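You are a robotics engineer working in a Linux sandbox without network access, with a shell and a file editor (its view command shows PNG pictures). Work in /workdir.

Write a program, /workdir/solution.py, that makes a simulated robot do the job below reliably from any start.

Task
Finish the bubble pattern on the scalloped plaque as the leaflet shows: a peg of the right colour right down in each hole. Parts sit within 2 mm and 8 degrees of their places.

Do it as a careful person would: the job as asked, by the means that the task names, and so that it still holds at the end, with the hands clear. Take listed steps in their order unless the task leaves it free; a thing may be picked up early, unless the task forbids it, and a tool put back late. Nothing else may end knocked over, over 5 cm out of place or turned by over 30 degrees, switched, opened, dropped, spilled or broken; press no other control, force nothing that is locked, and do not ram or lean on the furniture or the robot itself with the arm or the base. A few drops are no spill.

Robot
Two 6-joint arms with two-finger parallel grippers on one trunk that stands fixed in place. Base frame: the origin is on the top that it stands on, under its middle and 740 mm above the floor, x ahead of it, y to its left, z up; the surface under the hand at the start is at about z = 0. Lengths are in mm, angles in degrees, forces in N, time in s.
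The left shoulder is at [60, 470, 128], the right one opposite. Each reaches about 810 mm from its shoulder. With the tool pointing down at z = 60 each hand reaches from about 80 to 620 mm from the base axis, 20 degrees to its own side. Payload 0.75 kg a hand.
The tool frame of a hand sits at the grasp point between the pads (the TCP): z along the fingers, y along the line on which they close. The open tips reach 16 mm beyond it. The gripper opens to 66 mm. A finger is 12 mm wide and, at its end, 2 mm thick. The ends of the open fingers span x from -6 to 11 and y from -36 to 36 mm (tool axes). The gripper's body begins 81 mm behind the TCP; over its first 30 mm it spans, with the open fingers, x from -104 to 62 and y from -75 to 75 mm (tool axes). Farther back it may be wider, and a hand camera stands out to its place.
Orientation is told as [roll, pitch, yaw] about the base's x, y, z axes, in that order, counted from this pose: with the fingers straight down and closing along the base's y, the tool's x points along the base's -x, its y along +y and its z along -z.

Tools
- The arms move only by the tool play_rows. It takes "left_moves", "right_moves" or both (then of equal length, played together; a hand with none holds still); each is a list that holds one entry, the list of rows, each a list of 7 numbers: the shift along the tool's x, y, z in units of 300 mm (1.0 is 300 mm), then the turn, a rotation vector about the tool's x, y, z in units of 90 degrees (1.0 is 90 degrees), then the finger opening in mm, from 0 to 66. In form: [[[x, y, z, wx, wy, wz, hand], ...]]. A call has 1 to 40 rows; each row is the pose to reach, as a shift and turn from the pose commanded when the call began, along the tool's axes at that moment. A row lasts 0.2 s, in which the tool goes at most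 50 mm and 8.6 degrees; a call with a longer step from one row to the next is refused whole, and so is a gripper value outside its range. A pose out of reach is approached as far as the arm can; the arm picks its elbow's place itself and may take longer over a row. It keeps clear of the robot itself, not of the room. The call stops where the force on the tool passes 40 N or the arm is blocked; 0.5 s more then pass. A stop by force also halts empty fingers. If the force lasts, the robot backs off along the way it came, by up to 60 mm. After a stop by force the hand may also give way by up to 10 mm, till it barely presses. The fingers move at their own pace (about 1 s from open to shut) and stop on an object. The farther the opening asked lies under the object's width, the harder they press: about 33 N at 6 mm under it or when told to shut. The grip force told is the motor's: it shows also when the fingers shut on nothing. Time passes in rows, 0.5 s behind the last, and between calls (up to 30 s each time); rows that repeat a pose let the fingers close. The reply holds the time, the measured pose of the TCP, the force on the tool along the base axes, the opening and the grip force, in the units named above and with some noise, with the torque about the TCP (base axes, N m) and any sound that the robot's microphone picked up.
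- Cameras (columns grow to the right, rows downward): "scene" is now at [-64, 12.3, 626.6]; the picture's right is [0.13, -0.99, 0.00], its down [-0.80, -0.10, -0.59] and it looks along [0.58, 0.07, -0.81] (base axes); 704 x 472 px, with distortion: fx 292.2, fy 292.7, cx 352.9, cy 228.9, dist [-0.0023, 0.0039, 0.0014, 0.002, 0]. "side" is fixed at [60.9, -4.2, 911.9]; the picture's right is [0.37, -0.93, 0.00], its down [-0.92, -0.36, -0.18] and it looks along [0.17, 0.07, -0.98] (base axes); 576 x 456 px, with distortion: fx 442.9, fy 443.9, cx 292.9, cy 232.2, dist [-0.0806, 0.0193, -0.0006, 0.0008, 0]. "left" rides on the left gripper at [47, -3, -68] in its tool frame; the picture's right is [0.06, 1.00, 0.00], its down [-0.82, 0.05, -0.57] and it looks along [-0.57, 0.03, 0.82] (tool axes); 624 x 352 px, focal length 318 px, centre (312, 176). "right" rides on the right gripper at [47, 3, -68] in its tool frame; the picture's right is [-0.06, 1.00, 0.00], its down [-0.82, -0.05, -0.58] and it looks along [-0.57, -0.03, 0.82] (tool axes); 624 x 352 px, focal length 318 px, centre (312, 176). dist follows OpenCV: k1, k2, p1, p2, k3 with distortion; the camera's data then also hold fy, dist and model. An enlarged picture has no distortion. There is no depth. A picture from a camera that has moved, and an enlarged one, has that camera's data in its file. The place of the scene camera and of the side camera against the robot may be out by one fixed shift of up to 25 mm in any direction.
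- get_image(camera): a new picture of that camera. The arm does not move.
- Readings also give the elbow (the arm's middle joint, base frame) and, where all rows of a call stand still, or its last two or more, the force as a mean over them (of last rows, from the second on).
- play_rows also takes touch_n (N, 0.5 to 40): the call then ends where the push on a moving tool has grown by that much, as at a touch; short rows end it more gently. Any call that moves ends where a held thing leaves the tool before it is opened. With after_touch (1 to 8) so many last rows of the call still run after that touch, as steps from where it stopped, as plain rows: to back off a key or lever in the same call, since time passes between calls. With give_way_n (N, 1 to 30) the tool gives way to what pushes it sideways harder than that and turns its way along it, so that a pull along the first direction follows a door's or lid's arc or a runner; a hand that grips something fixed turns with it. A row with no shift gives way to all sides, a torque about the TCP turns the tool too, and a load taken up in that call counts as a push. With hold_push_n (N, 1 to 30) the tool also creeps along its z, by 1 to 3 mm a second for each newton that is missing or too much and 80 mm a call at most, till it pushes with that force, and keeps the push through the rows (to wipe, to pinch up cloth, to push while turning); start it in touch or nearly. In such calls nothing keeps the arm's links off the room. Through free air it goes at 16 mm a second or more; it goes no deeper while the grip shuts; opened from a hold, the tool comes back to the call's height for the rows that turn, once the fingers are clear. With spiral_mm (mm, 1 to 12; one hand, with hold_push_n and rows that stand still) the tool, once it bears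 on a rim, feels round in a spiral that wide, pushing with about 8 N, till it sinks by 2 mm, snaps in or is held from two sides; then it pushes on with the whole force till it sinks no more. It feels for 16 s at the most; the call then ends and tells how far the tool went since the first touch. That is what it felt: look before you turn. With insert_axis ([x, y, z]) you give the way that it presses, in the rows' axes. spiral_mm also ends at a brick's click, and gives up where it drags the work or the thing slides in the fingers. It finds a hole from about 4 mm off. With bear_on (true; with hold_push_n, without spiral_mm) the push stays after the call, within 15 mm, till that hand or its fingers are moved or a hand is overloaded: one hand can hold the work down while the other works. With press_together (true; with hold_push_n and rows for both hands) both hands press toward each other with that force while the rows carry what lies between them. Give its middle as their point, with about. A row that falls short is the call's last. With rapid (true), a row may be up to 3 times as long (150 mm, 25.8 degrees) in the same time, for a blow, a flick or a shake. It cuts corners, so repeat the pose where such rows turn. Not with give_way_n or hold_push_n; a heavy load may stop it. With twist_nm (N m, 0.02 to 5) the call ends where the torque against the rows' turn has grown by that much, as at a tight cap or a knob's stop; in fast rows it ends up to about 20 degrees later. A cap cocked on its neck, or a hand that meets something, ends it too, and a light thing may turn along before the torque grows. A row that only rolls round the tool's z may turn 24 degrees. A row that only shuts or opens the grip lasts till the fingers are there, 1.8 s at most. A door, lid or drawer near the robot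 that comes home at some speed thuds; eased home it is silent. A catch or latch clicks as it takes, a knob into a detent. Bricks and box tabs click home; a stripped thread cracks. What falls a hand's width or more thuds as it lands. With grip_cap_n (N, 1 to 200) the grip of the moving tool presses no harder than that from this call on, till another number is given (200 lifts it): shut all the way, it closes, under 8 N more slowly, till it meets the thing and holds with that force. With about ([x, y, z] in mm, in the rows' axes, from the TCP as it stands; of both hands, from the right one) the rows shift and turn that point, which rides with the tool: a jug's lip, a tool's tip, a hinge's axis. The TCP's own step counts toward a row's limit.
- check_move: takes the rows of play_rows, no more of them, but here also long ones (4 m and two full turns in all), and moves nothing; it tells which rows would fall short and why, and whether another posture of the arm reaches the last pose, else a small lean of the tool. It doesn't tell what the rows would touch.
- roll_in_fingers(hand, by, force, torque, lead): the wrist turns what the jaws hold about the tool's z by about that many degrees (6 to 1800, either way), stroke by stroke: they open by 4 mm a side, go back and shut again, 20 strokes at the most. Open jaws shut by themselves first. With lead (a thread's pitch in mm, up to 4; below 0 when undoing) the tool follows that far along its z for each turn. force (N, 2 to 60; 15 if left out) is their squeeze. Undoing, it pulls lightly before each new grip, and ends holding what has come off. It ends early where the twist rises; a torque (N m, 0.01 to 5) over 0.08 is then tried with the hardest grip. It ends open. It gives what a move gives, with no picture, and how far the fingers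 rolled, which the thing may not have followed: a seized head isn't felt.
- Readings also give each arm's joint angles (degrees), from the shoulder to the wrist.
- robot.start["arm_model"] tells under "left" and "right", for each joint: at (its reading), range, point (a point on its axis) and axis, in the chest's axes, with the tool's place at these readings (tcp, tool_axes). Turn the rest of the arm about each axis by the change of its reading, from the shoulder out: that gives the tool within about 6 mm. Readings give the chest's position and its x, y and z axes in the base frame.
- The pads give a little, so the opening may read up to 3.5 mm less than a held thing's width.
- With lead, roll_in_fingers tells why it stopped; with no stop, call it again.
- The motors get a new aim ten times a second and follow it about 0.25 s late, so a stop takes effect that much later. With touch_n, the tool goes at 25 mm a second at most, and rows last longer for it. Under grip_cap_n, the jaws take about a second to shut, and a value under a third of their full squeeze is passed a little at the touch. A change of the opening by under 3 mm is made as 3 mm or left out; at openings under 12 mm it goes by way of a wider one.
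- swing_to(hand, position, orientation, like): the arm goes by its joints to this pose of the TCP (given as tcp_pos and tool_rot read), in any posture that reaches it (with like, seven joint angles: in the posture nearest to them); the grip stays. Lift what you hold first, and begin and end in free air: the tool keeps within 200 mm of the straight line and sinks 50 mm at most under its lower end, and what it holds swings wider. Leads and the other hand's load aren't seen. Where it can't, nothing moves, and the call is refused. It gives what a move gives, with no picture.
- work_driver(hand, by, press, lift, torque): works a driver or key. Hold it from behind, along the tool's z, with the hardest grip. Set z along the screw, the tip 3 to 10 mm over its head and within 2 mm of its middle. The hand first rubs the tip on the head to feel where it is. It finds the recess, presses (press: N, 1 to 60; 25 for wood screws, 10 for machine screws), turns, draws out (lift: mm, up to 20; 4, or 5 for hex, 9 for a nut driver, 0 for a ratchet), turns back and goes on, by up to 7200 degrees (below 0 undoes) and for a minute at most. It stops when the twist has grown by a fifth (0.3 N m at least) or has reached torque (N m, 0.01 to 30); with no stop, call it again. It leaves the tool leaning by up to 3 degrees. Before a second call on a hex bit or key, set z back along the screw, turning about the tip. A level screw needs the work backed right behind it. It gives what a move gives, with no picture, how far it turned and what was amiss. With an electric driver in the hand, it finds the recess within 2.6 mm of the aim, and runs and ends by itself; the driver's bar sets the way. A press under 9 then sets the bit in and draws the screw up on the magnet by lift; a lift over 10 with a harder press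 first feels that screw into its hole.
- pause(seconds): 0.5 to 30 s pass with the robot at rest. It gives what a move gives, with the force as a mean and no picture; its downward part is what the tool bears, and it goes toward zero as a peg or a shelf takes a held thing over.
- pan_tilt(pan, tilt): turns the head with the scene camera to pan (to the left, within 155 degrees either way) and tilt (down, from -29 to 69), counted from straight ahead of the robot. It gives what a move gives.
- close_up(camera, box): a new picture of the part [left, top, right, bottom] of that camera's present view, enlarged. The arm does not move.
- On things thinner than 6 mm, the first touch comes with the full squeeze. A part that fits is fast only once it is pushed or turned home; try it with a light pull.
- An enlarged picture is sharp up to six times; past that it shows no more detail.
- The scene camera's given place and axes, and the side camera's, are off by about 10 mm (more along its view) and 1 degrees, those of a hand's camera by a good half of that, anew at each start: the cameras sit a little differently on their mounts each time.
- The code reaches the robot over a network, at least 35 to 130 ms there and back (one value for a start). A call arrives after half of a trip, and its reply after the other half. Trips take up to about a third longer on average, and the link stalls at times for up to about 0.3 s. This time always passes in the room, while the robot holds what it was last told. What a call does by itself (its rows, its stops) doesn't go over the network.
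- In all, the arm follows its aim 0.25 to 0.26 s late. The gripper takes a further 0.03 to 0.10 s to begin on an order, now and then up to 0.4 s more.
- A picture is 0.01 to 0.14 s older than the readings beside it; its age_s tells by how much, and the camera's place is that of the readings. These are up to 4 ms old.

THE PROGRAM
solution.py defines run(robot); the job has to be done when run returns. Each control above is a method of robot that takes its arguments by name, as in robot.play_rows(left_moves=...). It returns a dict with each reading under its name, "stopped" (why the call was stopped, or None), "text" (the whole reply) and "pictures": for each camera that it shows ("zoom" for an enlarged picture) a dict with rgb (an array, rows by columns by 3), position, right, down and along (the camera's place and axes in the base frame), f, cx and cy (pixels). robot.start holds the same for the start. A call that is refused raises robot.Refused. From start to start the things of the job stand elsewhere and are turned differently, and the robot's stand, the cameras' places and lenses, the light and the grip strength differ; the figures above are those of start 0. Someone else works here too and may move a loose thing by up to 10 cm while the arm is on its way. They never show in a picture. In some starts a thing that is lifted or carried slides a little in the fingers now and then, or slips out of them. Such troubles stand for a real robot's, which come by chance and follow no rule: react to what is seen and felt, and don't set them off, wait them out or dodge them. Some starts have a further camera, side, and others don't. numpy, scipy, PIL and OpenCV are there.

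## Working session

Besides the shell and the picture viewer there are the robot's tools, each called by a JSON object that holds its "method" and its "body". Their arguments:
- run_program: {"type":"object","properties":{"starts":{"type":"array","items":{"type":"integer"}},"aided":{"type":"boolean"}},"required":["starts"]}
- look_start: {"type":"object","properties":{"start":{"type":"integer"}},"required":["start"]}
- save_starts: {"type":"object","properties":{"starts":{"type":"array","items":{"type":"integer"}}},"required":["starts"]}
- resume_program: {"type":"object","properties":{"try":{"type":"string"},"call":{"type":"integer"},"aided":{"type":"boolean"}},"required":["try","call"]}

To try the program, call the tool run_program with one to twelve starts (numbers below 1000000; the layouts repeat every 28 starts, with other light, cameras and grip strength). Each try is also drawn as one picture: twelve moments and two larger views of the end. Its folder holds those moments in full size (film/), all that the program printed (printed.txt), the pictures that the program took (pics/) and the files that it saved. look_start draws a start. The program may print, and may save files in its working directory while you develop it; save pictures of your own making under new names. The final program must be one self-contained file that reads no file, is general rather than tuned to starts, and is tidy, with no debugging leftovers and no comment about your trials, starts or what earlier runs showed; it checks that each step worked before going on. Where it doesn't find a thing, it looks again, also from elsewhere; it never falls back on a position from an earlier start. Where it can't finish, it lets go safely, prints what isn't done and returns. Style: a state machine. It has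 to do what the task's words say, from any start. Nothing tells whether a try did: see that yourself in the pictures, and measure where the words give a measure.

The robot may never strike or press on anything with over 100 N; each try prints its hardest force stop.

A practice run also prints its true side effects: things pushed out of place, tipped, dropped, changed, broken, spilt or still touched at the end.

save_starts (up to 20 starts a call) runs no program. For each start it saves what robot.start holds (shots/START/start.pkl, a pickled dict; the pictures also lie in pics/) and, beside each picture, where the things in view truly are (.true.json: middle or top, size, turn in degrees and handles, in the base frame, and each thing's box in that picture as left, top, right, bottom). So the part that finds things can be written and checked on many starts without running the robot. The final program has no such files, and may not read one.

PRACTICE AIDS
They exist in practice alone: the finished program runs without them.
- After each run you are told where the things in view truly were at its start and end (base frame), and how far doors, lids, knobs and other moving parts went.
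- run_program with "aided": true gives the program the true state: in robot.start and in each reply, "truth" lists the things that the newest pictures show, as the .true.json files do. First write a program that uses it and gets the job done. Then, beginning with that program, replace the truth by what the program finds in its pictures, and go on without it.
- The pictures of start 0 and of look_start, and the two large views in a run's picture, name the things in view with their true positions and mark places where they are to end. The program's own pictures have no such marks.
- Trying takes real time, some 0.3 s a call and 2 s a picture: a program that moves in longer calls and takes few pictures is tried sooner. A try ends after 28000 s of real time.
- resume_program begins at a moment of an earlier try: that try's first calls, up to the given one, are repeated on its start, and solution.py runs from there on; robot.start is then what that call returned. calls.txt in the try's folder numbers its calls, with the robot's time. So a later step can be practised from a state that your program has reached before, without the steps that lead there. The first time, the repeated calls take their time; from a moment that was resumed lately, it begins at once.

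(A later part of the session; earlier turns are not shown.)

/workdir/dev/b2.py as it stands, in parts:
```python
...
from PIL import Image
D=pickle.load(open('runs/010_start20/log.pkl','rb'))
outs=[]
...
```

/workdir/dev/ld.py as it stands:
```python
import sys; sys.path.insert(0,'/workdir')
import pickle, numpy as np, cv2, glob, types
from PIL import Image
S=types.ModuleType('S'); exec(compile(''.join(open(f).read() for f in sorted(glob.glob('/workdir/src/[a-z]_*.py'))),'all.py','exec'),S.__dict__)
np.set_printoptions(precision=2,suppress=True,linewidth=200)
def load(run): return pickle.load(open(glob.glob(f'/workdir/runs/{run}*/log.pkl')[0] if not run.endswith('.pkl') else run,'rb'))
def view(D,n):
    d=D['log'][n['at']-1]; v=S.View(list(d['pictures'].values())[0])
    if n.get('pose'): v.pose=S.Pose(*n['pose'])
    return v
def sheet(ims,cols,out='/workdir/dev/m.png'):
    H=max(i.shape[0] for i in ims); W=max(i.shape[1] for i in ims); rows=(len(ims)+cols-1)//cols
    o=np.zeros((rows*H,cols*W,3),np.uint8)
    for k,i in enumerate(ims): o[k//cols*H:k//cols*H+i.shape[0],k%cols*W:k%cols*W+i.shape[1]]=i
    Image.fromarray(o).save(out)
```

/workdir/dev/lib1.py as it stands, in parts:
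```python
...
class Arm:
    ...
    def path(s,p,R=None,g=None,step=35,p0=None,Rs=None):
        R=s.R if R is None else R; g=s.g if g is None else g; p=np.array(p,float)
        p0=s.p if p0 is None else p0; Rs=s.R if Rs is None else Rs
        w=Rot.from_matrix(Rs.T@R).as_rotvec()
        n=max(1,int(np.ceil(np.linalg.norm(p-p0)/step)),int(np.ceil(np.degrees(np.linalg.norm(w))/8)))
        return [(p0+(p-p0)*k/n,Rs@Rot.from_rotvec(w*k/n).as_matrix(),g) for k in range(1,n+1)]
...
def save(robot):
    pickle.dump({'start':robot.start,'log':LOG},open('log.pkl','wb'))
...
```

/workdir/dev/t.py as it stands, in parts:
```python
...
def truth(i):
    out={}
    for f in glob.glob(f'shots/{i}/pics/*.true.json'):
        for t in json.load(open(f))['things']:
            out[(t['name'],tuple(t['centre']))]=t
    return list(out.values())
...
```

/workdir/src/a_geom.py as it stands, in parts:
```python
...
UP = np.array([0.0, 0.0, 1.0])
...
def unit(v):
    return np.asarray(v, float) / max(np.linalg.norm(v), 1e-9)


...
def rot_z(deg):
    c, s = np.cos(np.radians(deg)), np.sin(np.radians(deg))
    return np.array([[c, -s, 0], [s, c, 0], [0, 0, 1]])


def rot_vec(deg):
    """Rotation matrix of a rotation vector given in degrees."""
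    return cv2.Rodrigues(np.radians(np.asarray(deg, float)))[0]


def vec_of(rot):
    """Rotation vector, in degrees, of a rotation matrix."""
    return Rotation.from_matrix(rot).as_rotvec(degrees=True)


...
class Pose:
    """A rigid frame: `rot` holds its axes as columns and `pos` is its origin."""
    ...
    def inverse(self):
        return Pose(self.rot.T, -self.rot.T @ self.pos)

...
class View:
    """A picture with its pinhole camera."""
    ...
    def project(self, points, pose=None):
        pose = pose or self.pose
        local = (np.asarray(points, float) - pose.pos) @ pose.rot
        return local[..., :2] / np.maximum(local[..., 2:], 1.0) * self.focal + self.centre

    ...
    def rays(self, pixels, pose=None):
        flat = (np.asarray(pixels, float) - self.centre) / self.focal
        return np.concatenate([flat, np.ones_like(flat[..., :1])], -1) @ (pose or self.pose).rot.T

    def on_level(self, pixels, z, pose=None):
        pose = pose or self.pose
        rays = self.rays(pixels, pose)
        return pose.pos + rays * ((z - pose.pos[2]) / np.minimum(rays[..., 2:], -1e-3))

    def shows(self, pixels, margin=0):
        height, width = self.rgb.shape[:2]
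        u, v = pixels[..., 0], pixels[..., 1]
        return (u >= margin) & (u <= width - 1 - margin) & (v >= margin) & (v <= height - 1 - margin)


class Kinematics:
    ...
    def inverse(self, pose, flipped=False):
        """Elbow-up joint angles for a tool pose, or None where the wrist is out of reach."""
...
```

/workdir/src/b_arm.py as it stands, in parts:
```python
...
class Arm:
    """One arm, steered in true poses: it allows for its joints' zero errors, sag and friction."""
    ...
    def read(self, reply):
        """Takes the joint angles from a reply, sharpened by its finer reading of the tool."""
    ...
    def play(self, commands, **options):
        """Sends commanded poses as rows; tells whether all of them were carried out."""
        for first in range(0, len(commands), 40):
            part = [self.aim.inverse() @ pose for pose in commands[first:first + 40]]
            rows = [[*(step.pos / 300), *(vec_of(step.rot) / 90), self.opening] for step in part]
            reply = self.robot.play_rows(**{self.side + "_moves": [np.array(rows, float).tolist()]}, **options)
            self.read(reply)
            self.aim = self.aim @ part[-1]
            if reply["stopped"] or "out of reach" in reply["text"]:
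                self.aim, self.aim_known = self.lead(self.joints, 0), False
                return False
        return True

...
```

View /workdir/dev/m.png

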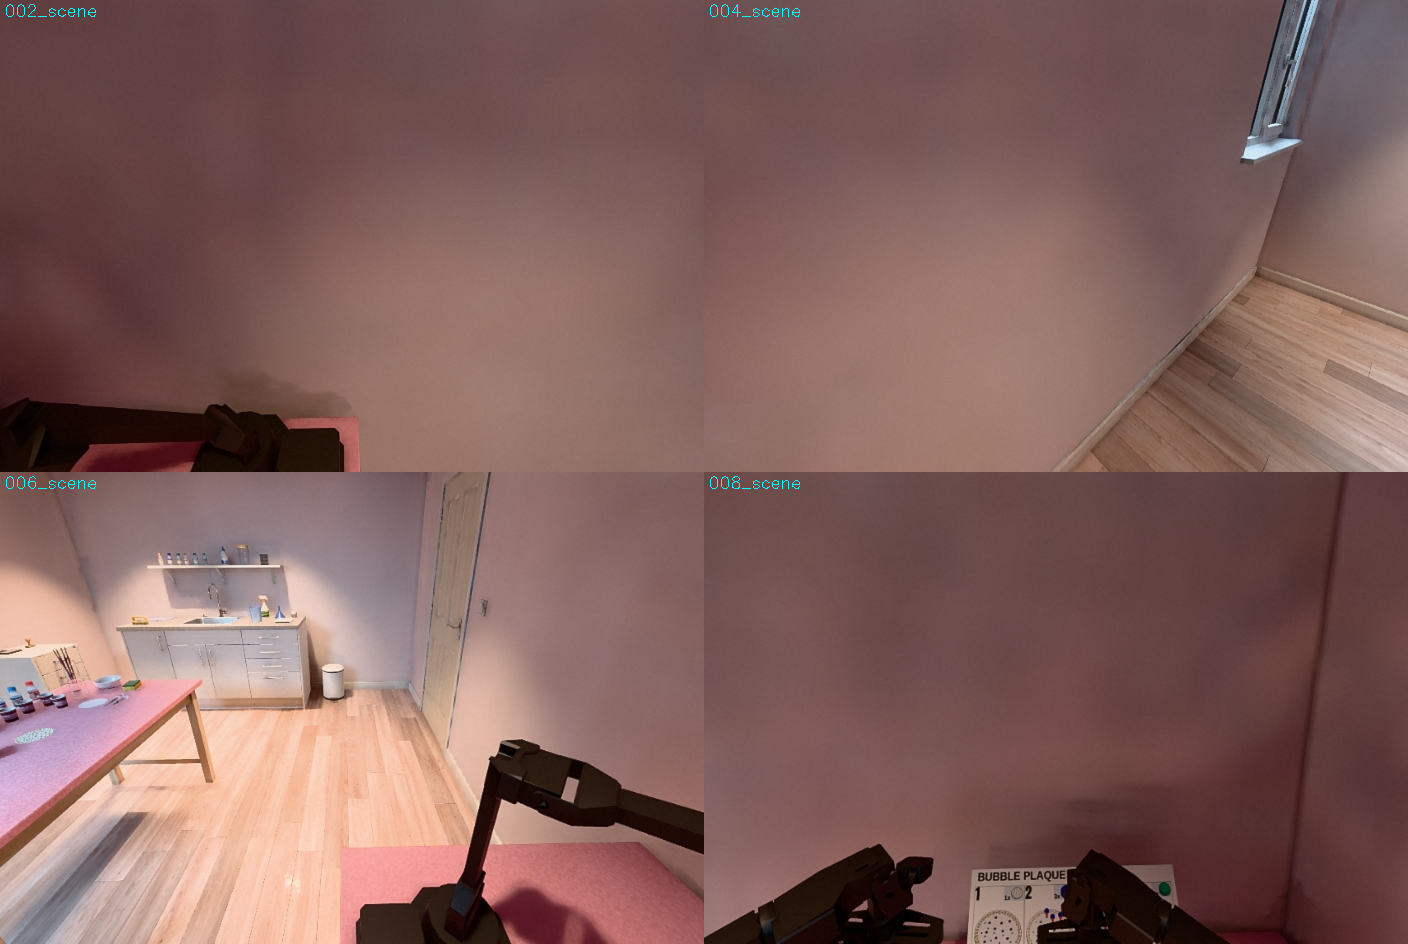

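```bash
cd /workdir; python3 - <<'EOF'
import sys; sys.path.insert(0,'dev')
from ld import *
D=load('012_start49')
for d in D['log'][:2]: print(d['text'][-100:])
v=S.View(D['log'][1]['pictures']['scene']); print(v.pose.pos,v.pose.rot,v.focal,v.centre)
print(v.on_level(np.array([[358,417],[290,419],[180,418],[100,416]]),0))
print(v.project([60,-470,128]))
st=D['start']; print(st['arm_model']['right']['point'], st['chest position'])
for i in range(28):
    st=pickle.load(open(f'shots/{i}/start.pkl','rb')); p=st['pictures']['scene']; print(i,np.round(p['position']),round(p['f']),st['head pan, tilt'],np.round(st['arm_model']['right']['point'][1]),end=' | ')
EOF
```

```text
128.0]
chest axes: [[1.0, 0.0, 0.0], [0.0, 1.0, 0.0], [0.0, 0.0, 1.0]]
head pan, tilt: [-90.0, 24.9]
taken
[-160.  -128.5  684.8] [[-1.    0.   -0.  ]
 [ 0.    0.42 -0.91]
 [ 0.   -0.91 -0.42]] [295.8 296.2] [352.4 228.4]
[[-173.12 -565.87    0.  ]
 [ -16.44 -561.31    0.  ]
 [ 238.1  -563.68    0.  ]
 [ 426.48 -568.37    0.  ]]
[232.81 424.71]
[[60.0, -470.0, -48.0], [60.0, -470.0, 0.0], [60.0, -470.0, 0.0], [186.9, -283.9, 207.0], [296.2, -123.7, 255.7], [350.9, -43.6, 280.1], [349.4, -45.5, 175.4]] [0.1, -0.1, 128.0]
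0 [-64.  12. 627.] 292 [7.3, 53.9] [  60. -470.    0.] | 1 [-86.  -6. 608.] 354 [-4.3, 66.6] [  60. -470.    0.] | 2 [-92.  18. 605.] 287 [14.6, 68.8] [  60. -470.    0.] | 3 [-81.  -5. 611.] 354 [-3.4, 64.2] [  60. -470.    0.] | 4 [-81.   8. 611.] 322 [6.0, 64.0] [  60. -470.    0.] | 5 [-81.   9. 611.] 340 [6.6, 64.2] [  60. -470.    0.] | 6 [-95. -27. 605.] 271 [-22.2, 68.8] [  60. -470.    0.] | 7 [-80.  16. 612.] 317 [11.5, 63.1] [  60. -470.    0.] | 8 [-80.  -5. 612.] 331 [-3.7, 63.4] [  60. -470.    0.] | 9 [-82. -16. 611.] 284 [-11.3, 64.0] [  60. -470.    0.] | 10 [-78.   9. 613.] 356 [6.0, 62.5] [  60. -470.    0.] | 11 [-90.   1. 605.] 327 [0.8, 68.8] [  60. -470.    0.] | 12 [-92. -18. 605.] 366 [-15.2, 68.8] [  60. -470.    0.] | 13 [-79.  29. 616.] 304 [19.5, 60.7] [  60. -470.    0.] | 14 [-81. -24. 614.] 326 [-16.9, 62.3] [  60. -470.    0.] | 15 [-90.  -9. 605.] 375 [-7.5, 68.8] [  60. -470.    0.] | 16 [-66.  -3. 624.] 335 [-2.1, 55.5] [  60. -470.    0.] | 17 [-80.  11. 612.] 304 [8.1, 63.4] [  60. -470.    0.] | 18 [-90.   4. 605.] 364 [3.0, 68.8] [  60. -470.    0.] | 19 [-77. -10. 614.] 321 [-7.1, 61.6] [  60. -470.    0.] | 20 [-80. -19. 613.] 326 [-13.6, 62.7] [  60. -470.    0.] | 21 [-70.  14. 620.] 273 [8.7, 57.8] [  60. -470.    0.] | 22 [-76. -22. 616.] 331 [-14.4, 60.2] [  60. -470.    0.] | 23 [-81.   1. 610.] 360 [1.0, 64.4] [  60. -470.    0.] | 24 [-57.  -3. 634.] 289 [-1.6, 49.9] [  60. -470.    0.] | 25 [-77. -10. 614.] 344 [-6.6, 61.6] [  60. -470.    0.] | 26 [-66. -21. 626.] 376 [-12.7, 54.5] [  60. -470.    0.] | 27 [-71.   3. 619.] 293 [1.9, 58.7] [  60. -470.    0.] | 
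```

```bash
cd /workdir; cat >> dev/ld.py <<'EOF'
def replay(D,lo=0,hi=9999,out=None):
    class Rb: start=D['start']
    A={s:S.Arm(Rb,s) for s in('left','right')}
    for i,d in enumerate(D['log']):
        a=None
        if d['call']=='swing_to':
            a=A[d['args']['hand']]; a.aim=S.Pose(S.Rotation.from_euler('xyz',d['args']['orientation'],degrees=True).as_matrix()@S.TOOL_DOWN,d['args']['position']); n=0; c0=None
        elif d['call']=='play_rows':
            s='left' if 'left_moves' in d['args'] else 'right'; a=A[s]; r=np.array(d['args'][s+'_moves'][0]); n=len(r); r=r[-1]; c0=a.kin.inverse(a.aim)
            a.aim=a.aim@S.Pose(S.rot_vec(r[3:6]*90),r[:3]*300)
        if a:
            q0=a.joints; a.read(d); qc=a.kin.inverse(a.aim)
            if qc is None: continue
            if out is not None: out.append(dict(i=i,side=a.side,n=n,q=a.joints,q0=q0,qc=qc,c0=c0,t=d['t'],kin=a.kin))
            elif lo<=i<hi: print(i,a.side[0],n,'q',a.joints.round(0),'dcmd',None if c0 is None else qc-c0,'moved',a.joints-q0,'lag',a.joints-qc)
EOF
python3 - <<'EOF'
import sys; sys.path.insert(0,'dev')
from ld import *
D=load('011_start55'); print(len(D['log'])); replay(D,78,999)
EOF
```

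```text
96
79 r 8 q [ 53. -12. 144.  -3.  19.   2.] dcmd [  0.   -21.66  33.94  -0.16 -40.83   0.19] moved [  0.26 -22.01  32.99  -0.35 -40.21   0.33] lag [-0.1   0.34 -0.18 -0.14  0.58 -0.03]
82 r 7 q [ 53. -11. 129.  -3.  61.   2.] dcmd [ -0.68   1.89 -16.7    0.12  43.62  -0.03] moved [ -0.04   1.54 -15.6    0.18  42.8    0.2 ] lag [ 0.54 -0.    0.92 -0.09 -0.24  0.2 ]
84 r 3 q [ 52.   1. 121.  -3.  58.   2.] dcmd [-0.17 11.77 -6.47  0.03 -4.46  0.2 ] moved [-0.48 12.08 -7.58  0.01 -3.68 -0.1 ] lag [ 0.23  0.3  -0.19 -0.11  0.53 -0.1 ]
85 r 1 q [ 52.   2. 121.  -3.  57.   2.] dcmd [ 0.82  0.03  0.18  0.01 -0.3  -0.1 ] moved [ 0.16  0.26  0.16 -0.02 -0.49 -0.  ] lag [-0.43  0.54 -0.22 -0.14  0.35  0.  ]
86 r 1 q [ 53.   1. 121.  -3.  57.   2.] dcmd [ 0.16 -1.27  0.03 -0.02 -0.03 -0.  ] moved [ 0.1  -0.47  0.22  0.   -0.14  0.  ] lag [-0.48  1.34 -0.03 -0.11  0.24  0.01]
87 r 1 q [ 53.   1. 121.  -3.  57.   2.] dcmd [ 0.05  1.2  -1.1   0.    0.45  0.  ] moved [ 0.01 -0.07  0.01  0.1   0.01 -0.11] lag [-0.52  0.07  1.08 -0.02 -0.2  -0.11]
89 r 6 q [ 54. -23. 140.  -3.  63.   2.] dcmd [  1.23 -25.05  19.51   0.1    6.12  -0.03] moved [  1.5  -24.41  18.52   0.2    6.11   0.11] lag [-0.25  0.71  0.09  0.08 -0.21  0.02]
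91 r 3 q [ 53. -10. 134.  -3.  55.   2.] dcmd [-0.9  14.67 -6.71 -0.3  -7.92 -0.14] moved [-0.6  13.68 -6.25 -0.4  -7.83 -0.41] lag [ 0.05 -0.29  0.55 -0.02 -0.12 -0.25]
92 r 1 q [ 54. -11. 134.  -3.  56.   1.] dcmd [ 0.95 -2.72 -0.09  0.15  0.55 -0.57] moved [ 0.11 -1.69  0.11  0.31  0.44 -0.7 ] lag [-0.79  0.75  0.75  0.14 -0.23 -0.38]
93 r 1 q [ 55. -11. 133.  -3.  55.  -0.] dcmd [ 0.76  0.87 -1.67 -0.51 -0.92 -1.85] moved [ 1.02  0.02 -1.31 -0.49 -0.43 -1.3 ] lag [-0.53 -0.1   1.11  0.16  0.25  0.18]
94 r 1 q [ 57. -14. 133.  -5.  56.  -0.] dcmd [ 1.9  -3.28  1.7  -1.66  0.44  0.37] moved [ 1.96 -2.54  0.78 -1.73  0.31 -0.09] lag [-0.47  0.63  0.19  0.1   0.12 -0.29]
```

```bash
cd /workdir; python3 - <<'EOF'
import re
s=open('src/b_arm.py').read()
s=s.replace("""            part = [self.aim.inverse() @ pose for pose in commands[first:first + 40]]
            rows = [[*(step.pos / 300), *(vec_of(step.rot) / 90), self.opening] for step in part]
""","""            part = commands[first:first + 40]
            steps = [self.aim.inverse() @ pose for pose in part]
            rows = [[*(step.pos / 300), *(vec_of(step.rot) / 90), self.opening] for step in steps]
""").replace("self.aim = self.aim @ part[-1]","self.aim = part[-1]")
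open('src/b_arm.py','w').write(s)
EOF
python3 - <<'EOF'
import sys; sys.path.insert(0,'/workdir/dev')
from ld import *
ims=[]
for r in ['011_start29','011_start31','011_start41','011_start49','011_start55']:
    D=load(r)
    for n in D['notes']:
        if n['tag'] in('view1','view2'):
            v=view(D,n); u=v.project(n['truth']['centre']).round().astype(int)
            im=cv2.getRectSubPix(v.rgb,(124,124),(float(u[0]),float(u[1]))); ims.append(im)
sheet(ims,10)
EOF
```

```text
(no output)
```

View /workdir/dev/m.png

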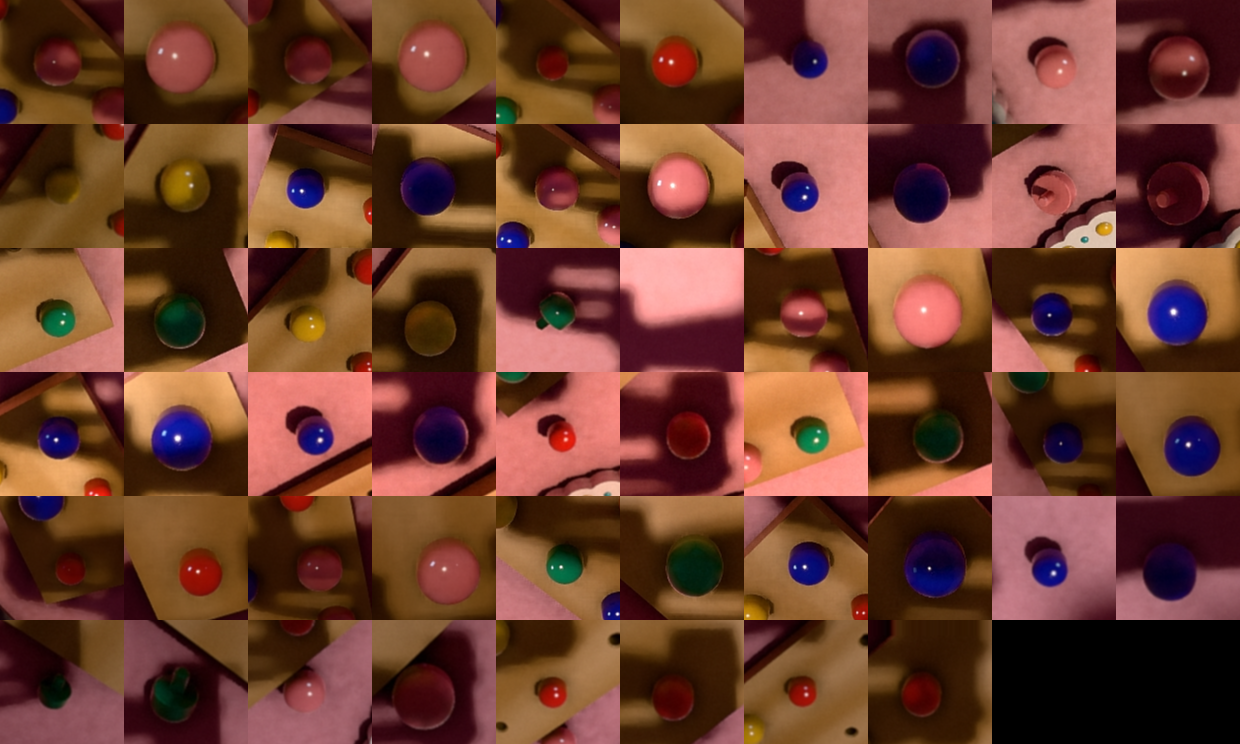

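```bash
cd /workdir; python3 - <<'EOF'
import sys; sys.path.insert(0,'/workdir/dev')
from ld import *
D=load('011_start31')
ims=[cv2.resize(view(D,n).rgb,None,fx=0.62,fy=0.62,interpolation=cv2.INTER_AREA) for n in D['notes'] if n['tag']=='tile']
for r in ['011_start29','011_start31','011_start41','011_start49','011_start55']:
    D=load(r)
    ims+=[cv2.resize(view(D,n).rgb,None,fx=0.7,fy=0.7,interpolation=cv2.INTER_AREA) for n in D['notes'] if n['tag']=='view3']
sheet(ims,3)
EOF
```

```text
(no output)
```

View /workdir/dev/m.png

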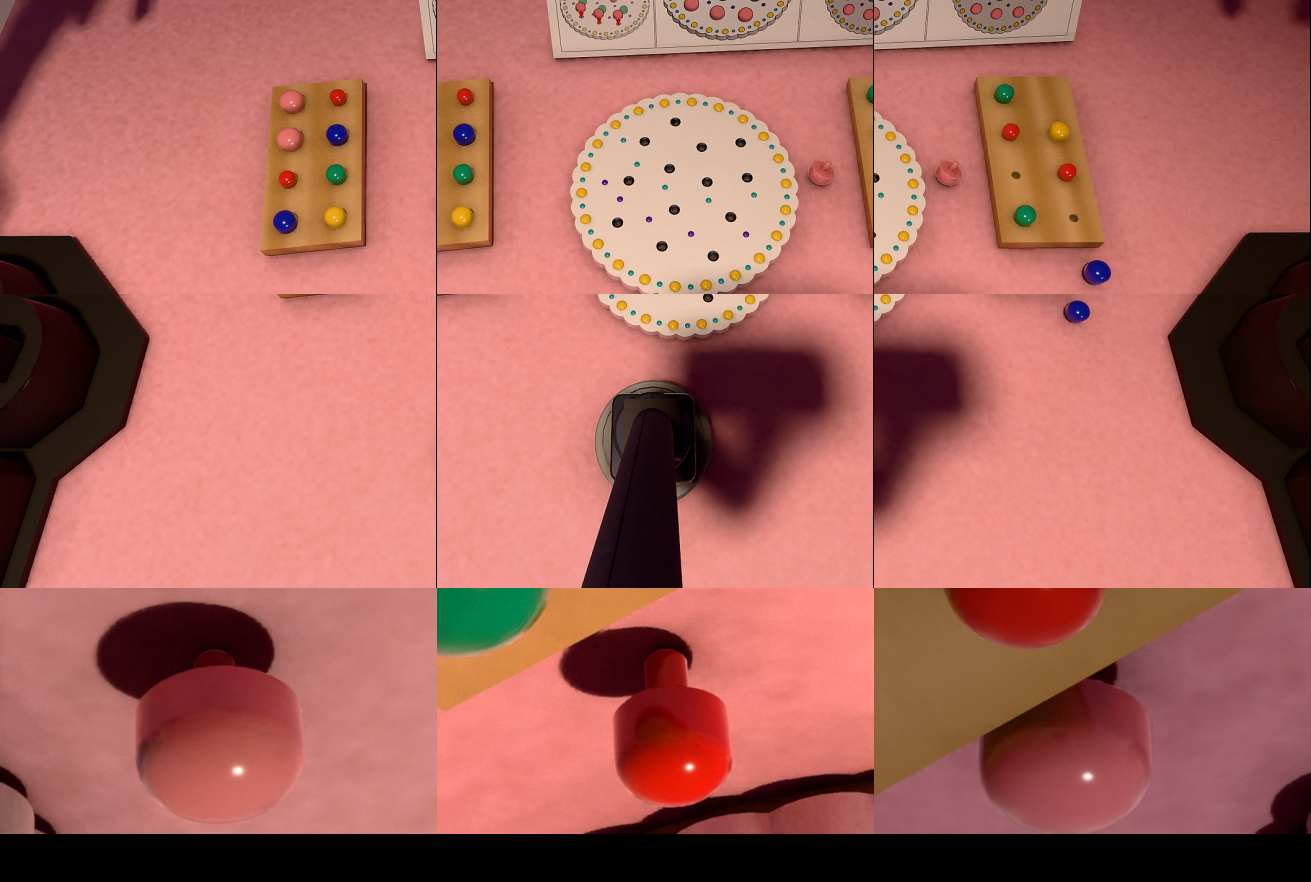

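```bash
cd /workdir; cat > src/d_pegs.py <<'EOF'


# ---------------------------------------------------------------- pegs

STEM_LENGTH, STEM_RADIUS = 10.0, 3.0
HEADS = {"blue": (10.5, 6.5, 7.5), "red": (8.0, 6.5, 6.5), "green": (9.5, 6.5, 7.5), "pink": (12.0, 6.5, 8.5),
         "yellow": (9.5, 6.5, 7.5)}
MIDDLE = 5.0
CIRCLE = np.array([rot_z(angle)[:, 0] for angle in range(0, 360, 10)])


def frame_along(axis):
    """Some rotation whose z is the given direction."""
    side = unit(np.cross(axis, np.eye(3)[np.argmin(np.abs(axis))]))
    return np.column_stack([side, np.cross(axis, side), axis])


class Peg:
    """A peg: the frame's origin is the middle of its head, and its z runs from the stem to the dome."""

    def __init__(self, colour, pose):
        self.colour, self.pose = colour, pose
        self.radius, self.collar, self.dome = HEADS[colour]

    @classmethod
    def at(cls, colour, middle, axis=UP):
        return cls(colour, Pose(frame_along(unit(axis)), middle))

    @property
    def middle(self):
        return self.pose.pos

    @property
    def axis(self):
        return self.pose.rot[:, 2]

    def point(self, height):
        """The point of the axis that lies this far above the underside of the head."""
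        return self.middle + self.axis * (height - MIDDLE)

    def solids(self):
        """Points on the head and points on the stem."""
        arc = np.radians(np.arange(0, 90, 11))
        rings = np.array([(STEM_RADIUS, -STEM_LENGTH), (STEM_RADIUS, 0.0), (self.radius, 0.0),
                          *zip(self.radius * np.cos(arc), self.collar + self.dome * np.sin(arc))])
        points = self.pose @ (rings[:, None, :1] * CIRCLE + (rings[:, None, 1:] - MIDDLE) * UP)
        return points[2:].reshape(-1, 3), points[:2].reshape(-1, 3)


class Outline:
    """The outline of a peg in a picture: two convex polygons, for the head and the stem."""

    def __init__(self, peg, view):
        self.parts = []
        for solid in peg.solids():
            pixels = view.project(solid)
            corners = pixels[cv2.convexHull(pixels.astype(np.float32), returnPoints=False)[:, 0]]
            edges = np.roll(corners, -1, 0) - corners
            lengths = np.linalg.norm(edges, axis=1) + 1e-9
            self.parts.append((corners, edges, lengths, edges[:, ::-1] * [1, -1] / lengths[:, None]))

    def distances(self, pixels):
        """Signed distance of each pixel from each of the two polygons."""
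        return np.array([(pixels @ normals.T - (corners * normals).sum(1)).max(1) for corners, _, _, normals in self.parts])

    def samples(self, spacing):
        """Evenly spaced points of the outline, their outward normals, and which of them are on the stem."""
        found = []
        for index, (corners, edges, lengths, normals) in enumerate(self.parts):
            ends = np.cumsum(lengths)
            way = np.arange(spacing / 2, ends[-1], spacing)
            edge = np.searchsorted(ends, way)
            points = corners[edge] + edges[edge] * (1 - (ends[edge] - way) / lengths[edge])[:, None]
            outer = self.distances(points)[1 - index] > 0.3 * spacing
            found.append((points[outer], normals[edge][outer], np.full(outer.sum(), index == 1)))
        return tuple(np.concatenate(column) for column in zip(*found))


def colour_slopes(rgb, blur):
    """Gradients of brightness and of two tints, all on a log scale, along the columns and the rows."""
    logs = np.log(cv2.GaussianBlur(rgb.astype(np.float32), (0, 0), blur) + 10)
    mixed = logs @ np.array([[0.33, 0.33, 0.33], [0.7, -0.7, 0.0], [0.4, 0.4, -0.8]], np.float32).T
    return [cv2.Sobel(mixed, cv2.CV_32F, *order, ksize=3) / 8 for order in ((1, 0), (0, 1))]


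def edge_field(slopes, noise):
    """Direction of the edge at each pixel as a doubled angle, of length 1 for a clear edge."""
    across, down = slopes
    xx, yy, xy = (across ** 2).sum(2), (down ** 2).sum(2), (across * down).sum(2)
    return np.dstack([xx - yy, 2 * xy]) / (xx + yy + noise ** 2)[..., None]


def pick(image, pixels):
    """Values of an image at an array of pixel places."""
    flat = pixels.reshape(-1, 2).astype(np.float32)
    padded = np.resize(flat, (len(flat) // 1024 + 1, 1024, 2))
    values = cv2.remap(image, padded, None, cv2.INTER_LINEAR, borderMode=cv2.BORDER_REPLICATE)
    return values.reshape(-1, image.shape[2])[:len(flat)].reshape(*pixels.shape[:-1], -1)


def edge_support(field, pixels, normals):
    """How well the edges at these pixels run across these normals, from -1 to 1."""
    doubled = np.stack([normals[..., 0] ** 2 - normals[..., 1] ** 2, 2 * normals[..., 0] * normals[..., 1]], -1)
    return (pick(field, pixels) * doubled).sum(-1)


class Patch(View):
    """A small part of a picture, redrawn at a fixed scale as if the camera looked straight at it."""

    SCALE, HALF = 6.0, 168

    def __init__(self, view, target):
        sight = np.asarray(target, float) - view.pose.pos
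        right = unit(np.cross(view.pose.rot[:, 1], sight))
        self.pose = Pose(np.column_stack([right, np.cross(unit(sight), right), unit(sight)]), view.pose.pos)
        self.focal, self.centre = np.full(2, self.SCALE * np.linalg.norm(sight)), np.full(2, float(self.HALF))
        grid = np.dstack(np.meshgrid(*[np.arange(2 * self.HALF)] * 2))
        source = view.project(view.pose.pos + 100 * self.rays(grid))
        self.rgb = pick(view.rgb.astype(np.float32), source)
        self.slopes = colour_slopes(self.rgb, max(1.1, 0.6 * self.focal[0] / view.focal[0]))
        for slope in self.slopes:
            slope[~view.shows(source, 2)] = 0
        self.field = edge_field(self.slopes, 0.012)

    def edges_near(self, peg, reach):
        """For points along the peg's outline: the edge within `reach` mm, and how clear it is (0 to 1)."""
        points, normals, _ = Outline(peg, self).samples(self.SCALE)
        steps = np.arange(-reach * self.SCALE, reach * self.SCALE + 0.1, 0.5)
        probes = points[:, None] + normals[:, None] * steps[:, None]
        across, down = (pick(slope, probes) for slope in self.slopes)
        nx, ny = normals[:, None, :1], normals[:, None, 1:]
        strength = np.linalg.norm(across * nx + down * ny, axis=2) - np.linalg.norm(down * nx - across * ny, axis=2)
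        peaks = np.zeros_like(strength, bool)
        peaks[:, 1:-1] = (strength[:, 1:-1] >= strength[:, :-2]) & (strength[:, 1:-1] > strength[:, 2:])
        clear = np.maximum(strength, 0) * peaks
        clear = clear / (clear + 0.02)
        best = np.argmax(clear * np.exp(-(steps / steps[-1]) ** 2), axis=1)
        rows = np.arange(len(points))
        return probes[rows, best], clear[rows, best]


def fit_peg(peg, patches, spread, reaches=(2.5, 1.5, 0.8)):
    """Draws the peg's outline onto the edges; `spread` is the doubt in its tilt (degrees) and in x, y, z (mm)."""
    start, step = peg, np.zeros(5)
    spread = np.array([spread[0], *spread], float)

    def moved(x):
        x = x * np.minimum(spread, 1.0)
        return Peg(start.colour, Pose(start.pose.rot @ rot_vec([x[0], x[1], 0]), start.middle + x[2:]))

    for reach in reaches:
        edges = [patch.edges_near(moved(step), reach) for patch in patches]

        def misses(x):
            trial = moved(x)
            gaps = [Outline(trial, patch).distances(points).min(0) * clear / (0.2 * reach * Patch.SCALE)
                    for patch, (points, clear) in zip(patches, edges)]
            return np.concatenate([*gaps, 2 * x / np.maximum(spread, 1.0)])

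        for _ in range(3):
            here = misses(step)
            slope = np.array([misses(step + 0.05 * nudge) - here for nudge in np.eye(5)]).T / 0.05
            weight = 1 / np.sqrt(1 + here ** 2)
            weight[-5:] = 1
            step = step - np.linalg.lstsq(slope * weight[:, None], here * weight, rcond=None)[0]
    return moved(step)


def agreement(peg, patch):
    """For points along the peg's outline: how clearly the picture has an edge right there (0 to 1)."""
    points, clear = patch.edges_near(peg, 1.0)
    return clear * np.exp(-(Outline(peg, patch).distances(points).min(0) / (0.5 * Patch.SCALE)) ** 2)
EOF
cat >> dev/ld.py <<'EOF'
def draw(peg,patch,g=0.7,size=None,col=(0,255,255)):
    im=(255*(np.clip(patch.rgb,0,255)/255.)**g).astype(np.uint8).copy()
    if peg is not None:
        pts,n,_=S.Outline(peg,patch).samples(9)
        for p in pts: cv2.circle(im,(int(p[0]*16),int(p[1]*16)),14,col,-1,cv2.LINE_AA,4)
    im=im[40:-40,40:-40]
    return im if size is None else cv2.resize(im,(size,size),interpolation=cv2.INTER_AREA)
def colour(t): return t['name'].split()[0]
EOF
cat > dev/b4.py <<'EOF'
import sys; sys.path.insert(0,'/workdir/dev')
from ld import *
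from scipy.optimize import least_squares
ims=[]
for r,tag in [('010_start20','peg')]+[(r,'view3') for r in ['011_start29','011_start41','011_start55']]:
    D=load(r)
    for n in D['notes']:
        if n['tag']!=tag: continue
        v=view(D,n); col=colour(n['truth']); c=np.array([*n['truth']['centre'][:2],15.]); P=S.Patch(v,c)
        peg=S.Peg.at(col,c); pts,nr,_=S.Outline(peg,P).samples(6)
        sh=np.dstack(np.meshgrid(*[np.arange(-48,49,2.)]*2)).reshape(-1,2)
        sc=S.edge_support(P.field,pts[None]+sh[:,None],nr[None]).mean(1); b=sh[sc.argmax()]
        c=P.on_level(P.project(c)+b,15.); P=S.Patch(v,c)
        peg=S.fit_peg(S.Peg.at(col,c),[P],(0.01,5,5,0.01))
        def mk(x):
            p=S.Peg.at(col,peg.middle+[x[0],x[1],0]); p.radius,p.collar,p.dome=x[2:5]; S.STEM_RADIUS=x[5]; return p
        x=np.r_[0,0,S.HEADS[col],3.]
        for reach in (2,1.2,.8,.6):
            pts,cl=P.edges_near(mk(x),reach)
            x=least_squares(lambda x:np.r_[S.Outline(mk(x),P).distances(pts).min(0)*cl,(x[5]-3)*.1],x,loss='cauchy',diff_step=None,x_scale=1.).x
        print(col,x,x[3]+x[4],S.agreement(mk(x),P).mean(),sc.max()); ims.append(draw(mk(x),P)); S.STEM_RADIUS=3.
sheet(ims,4)
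EOF
python3 dev/b4.py
```

```text
green [-0.09  0.21  9.56  5.85  8.75  2.8 ] 14.598230121769184 0.8290669368180018 0.8804768700057951
pink [-0.07 -0.22 11.87  6.19 10.09  2.74] 16.287571215744 0.7033173782242746 0.7869532339806565
red [-0.08 -0.35  7.78  5.72  7.95  2.74] 13.672936101438848 0.8103183884435594 0.8578940970236979
pink [-0.31 -0.13 11.7   7.92  6.77  2.13] 14.69486049355697 0.4655100726698028 0.36482582709626893
```

View /workdir/dev/m.png

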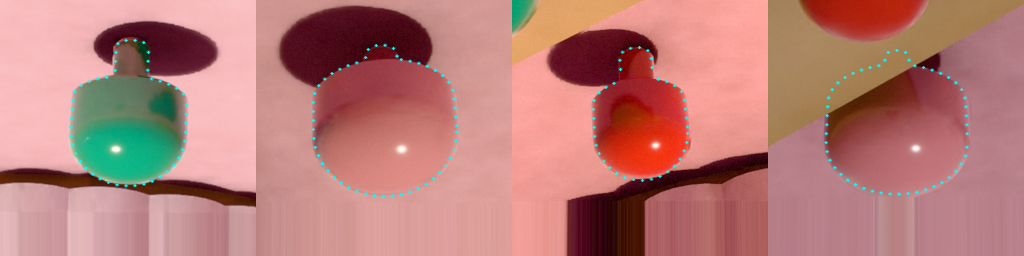

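```bash
cd /workdir; python3 - <<'EOF'
s=open('src/d_pegs.py').read()
s=s.replace('''STEM_LENGTH, STEM_RADIUS = 10.0, 3.0
HEADS = {"blue": (10.5, 6.5, 7.5), "red": (8.0, 6.5, 6.5), "green": (9.5, 6.5, 7.5), "pink": (12.0, 6.5, 8.5),
         "yellow": (9.5, 6.5, 7.5)}''','''STEM_LENGTH, STEM_RADIUS = 10.0, 2.75
HEADS = {"blue": (10.5, 6.0, 8.9), "red": (7.9, 5.8, 7.6), "green": (9.5, 5.9, 8.5), "pink": (11.9, 6.1, 9.7),
         "yellow": (9.5, 5.9, 8.5)}''')
open('src/d_pegs.py','w').write(s)
EOF
cat > dev/b5.py <<'EOF'
import sys; sys.path.insert(0,'/workdir/dev')
from ld import *
import json
rows=[]
# start pictures of all layouts (scene, side) by truth boxes, plus hand views
for r in ['011_start29','011_start31','011_start41','011_start49','011_start55']:
    D=load(r)
    for n in D['notes']:
        if n['tag'] in('view1','view2'):
            v=view(D,n); c=np.array(n['truth']['centre'])+[0,0,3.]; P=S.Patch(v,c)
            rows.append((colour(n['truth']),*np.median(P.rgb[168-20:168+20,168-20:168+20].reshape(-1,3),0)))
for f in glob.glob('shots/*/pics/*.true.json'):
    im=np.array(Image.open(f.replace('.true.json','.png')).convert('RGB'))
    for t in json.load(open(f))['things']:
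        if 'peg' in t['name'] and 'box' in t:
            l,tp,rr,b=t['box']; w=rr-l;h=b-tp
            if min(w,h)<11: continue
            rows.append((colour(t),*np.median(im[int(tp+h*.35):int(b-h*.35)+1,int(l+w*.35):int(rr-w*.35)+1].reshape(-1,3),0)))
im=np.full((700,700,3),255,np.uint8)
C={'blue':(0,0,255),'red':(255,0,0),'green':(0,160,0),'pink':(255,100,200),'yellow':(200,180,0)}
for k in range(-3,4): 
    im[:,350+k*100]=200; im[350+k*100]=200
for c,r,g,b in rows:
    x=np.log((r+10)/(g+10)); y=np.log((b+10)/(g+10)); cv2.circle(im,(int(350+100*x),int(350-100*y)),3 if max(r,g,b)>110 else 1,C[c],1 if max(r,g,b)>110 else 2)
Image.fromarray(im).save('dev/m.png'); print(len(rows))
EOF
python3 dev/b5.py; head -c 400 shots/0/pics/000_scene.true.json
```

```text
519
{"time_s": 0.0, "things": [{"name": "scalloped plaque", "centre": [313.0, 67.0, 9.0], "size": [214.0, 214.0, 18.0], "yaw": -82.0, "tilt": 0, "foot_top_z": [0.0, 18.0], "box": [303, 217, 392, 294]}, {"name": "blue bubble peg", "centre": [236.0, 277.0, 20.0], "size": [21.0, 21.0, 24.0], "yaw": -70.0, "tilt": 0, "foot_top_z": [8.0, 32.0], "box": [248, 264, 258, 274]}, {"name": "blue bubble peg", "cen
```

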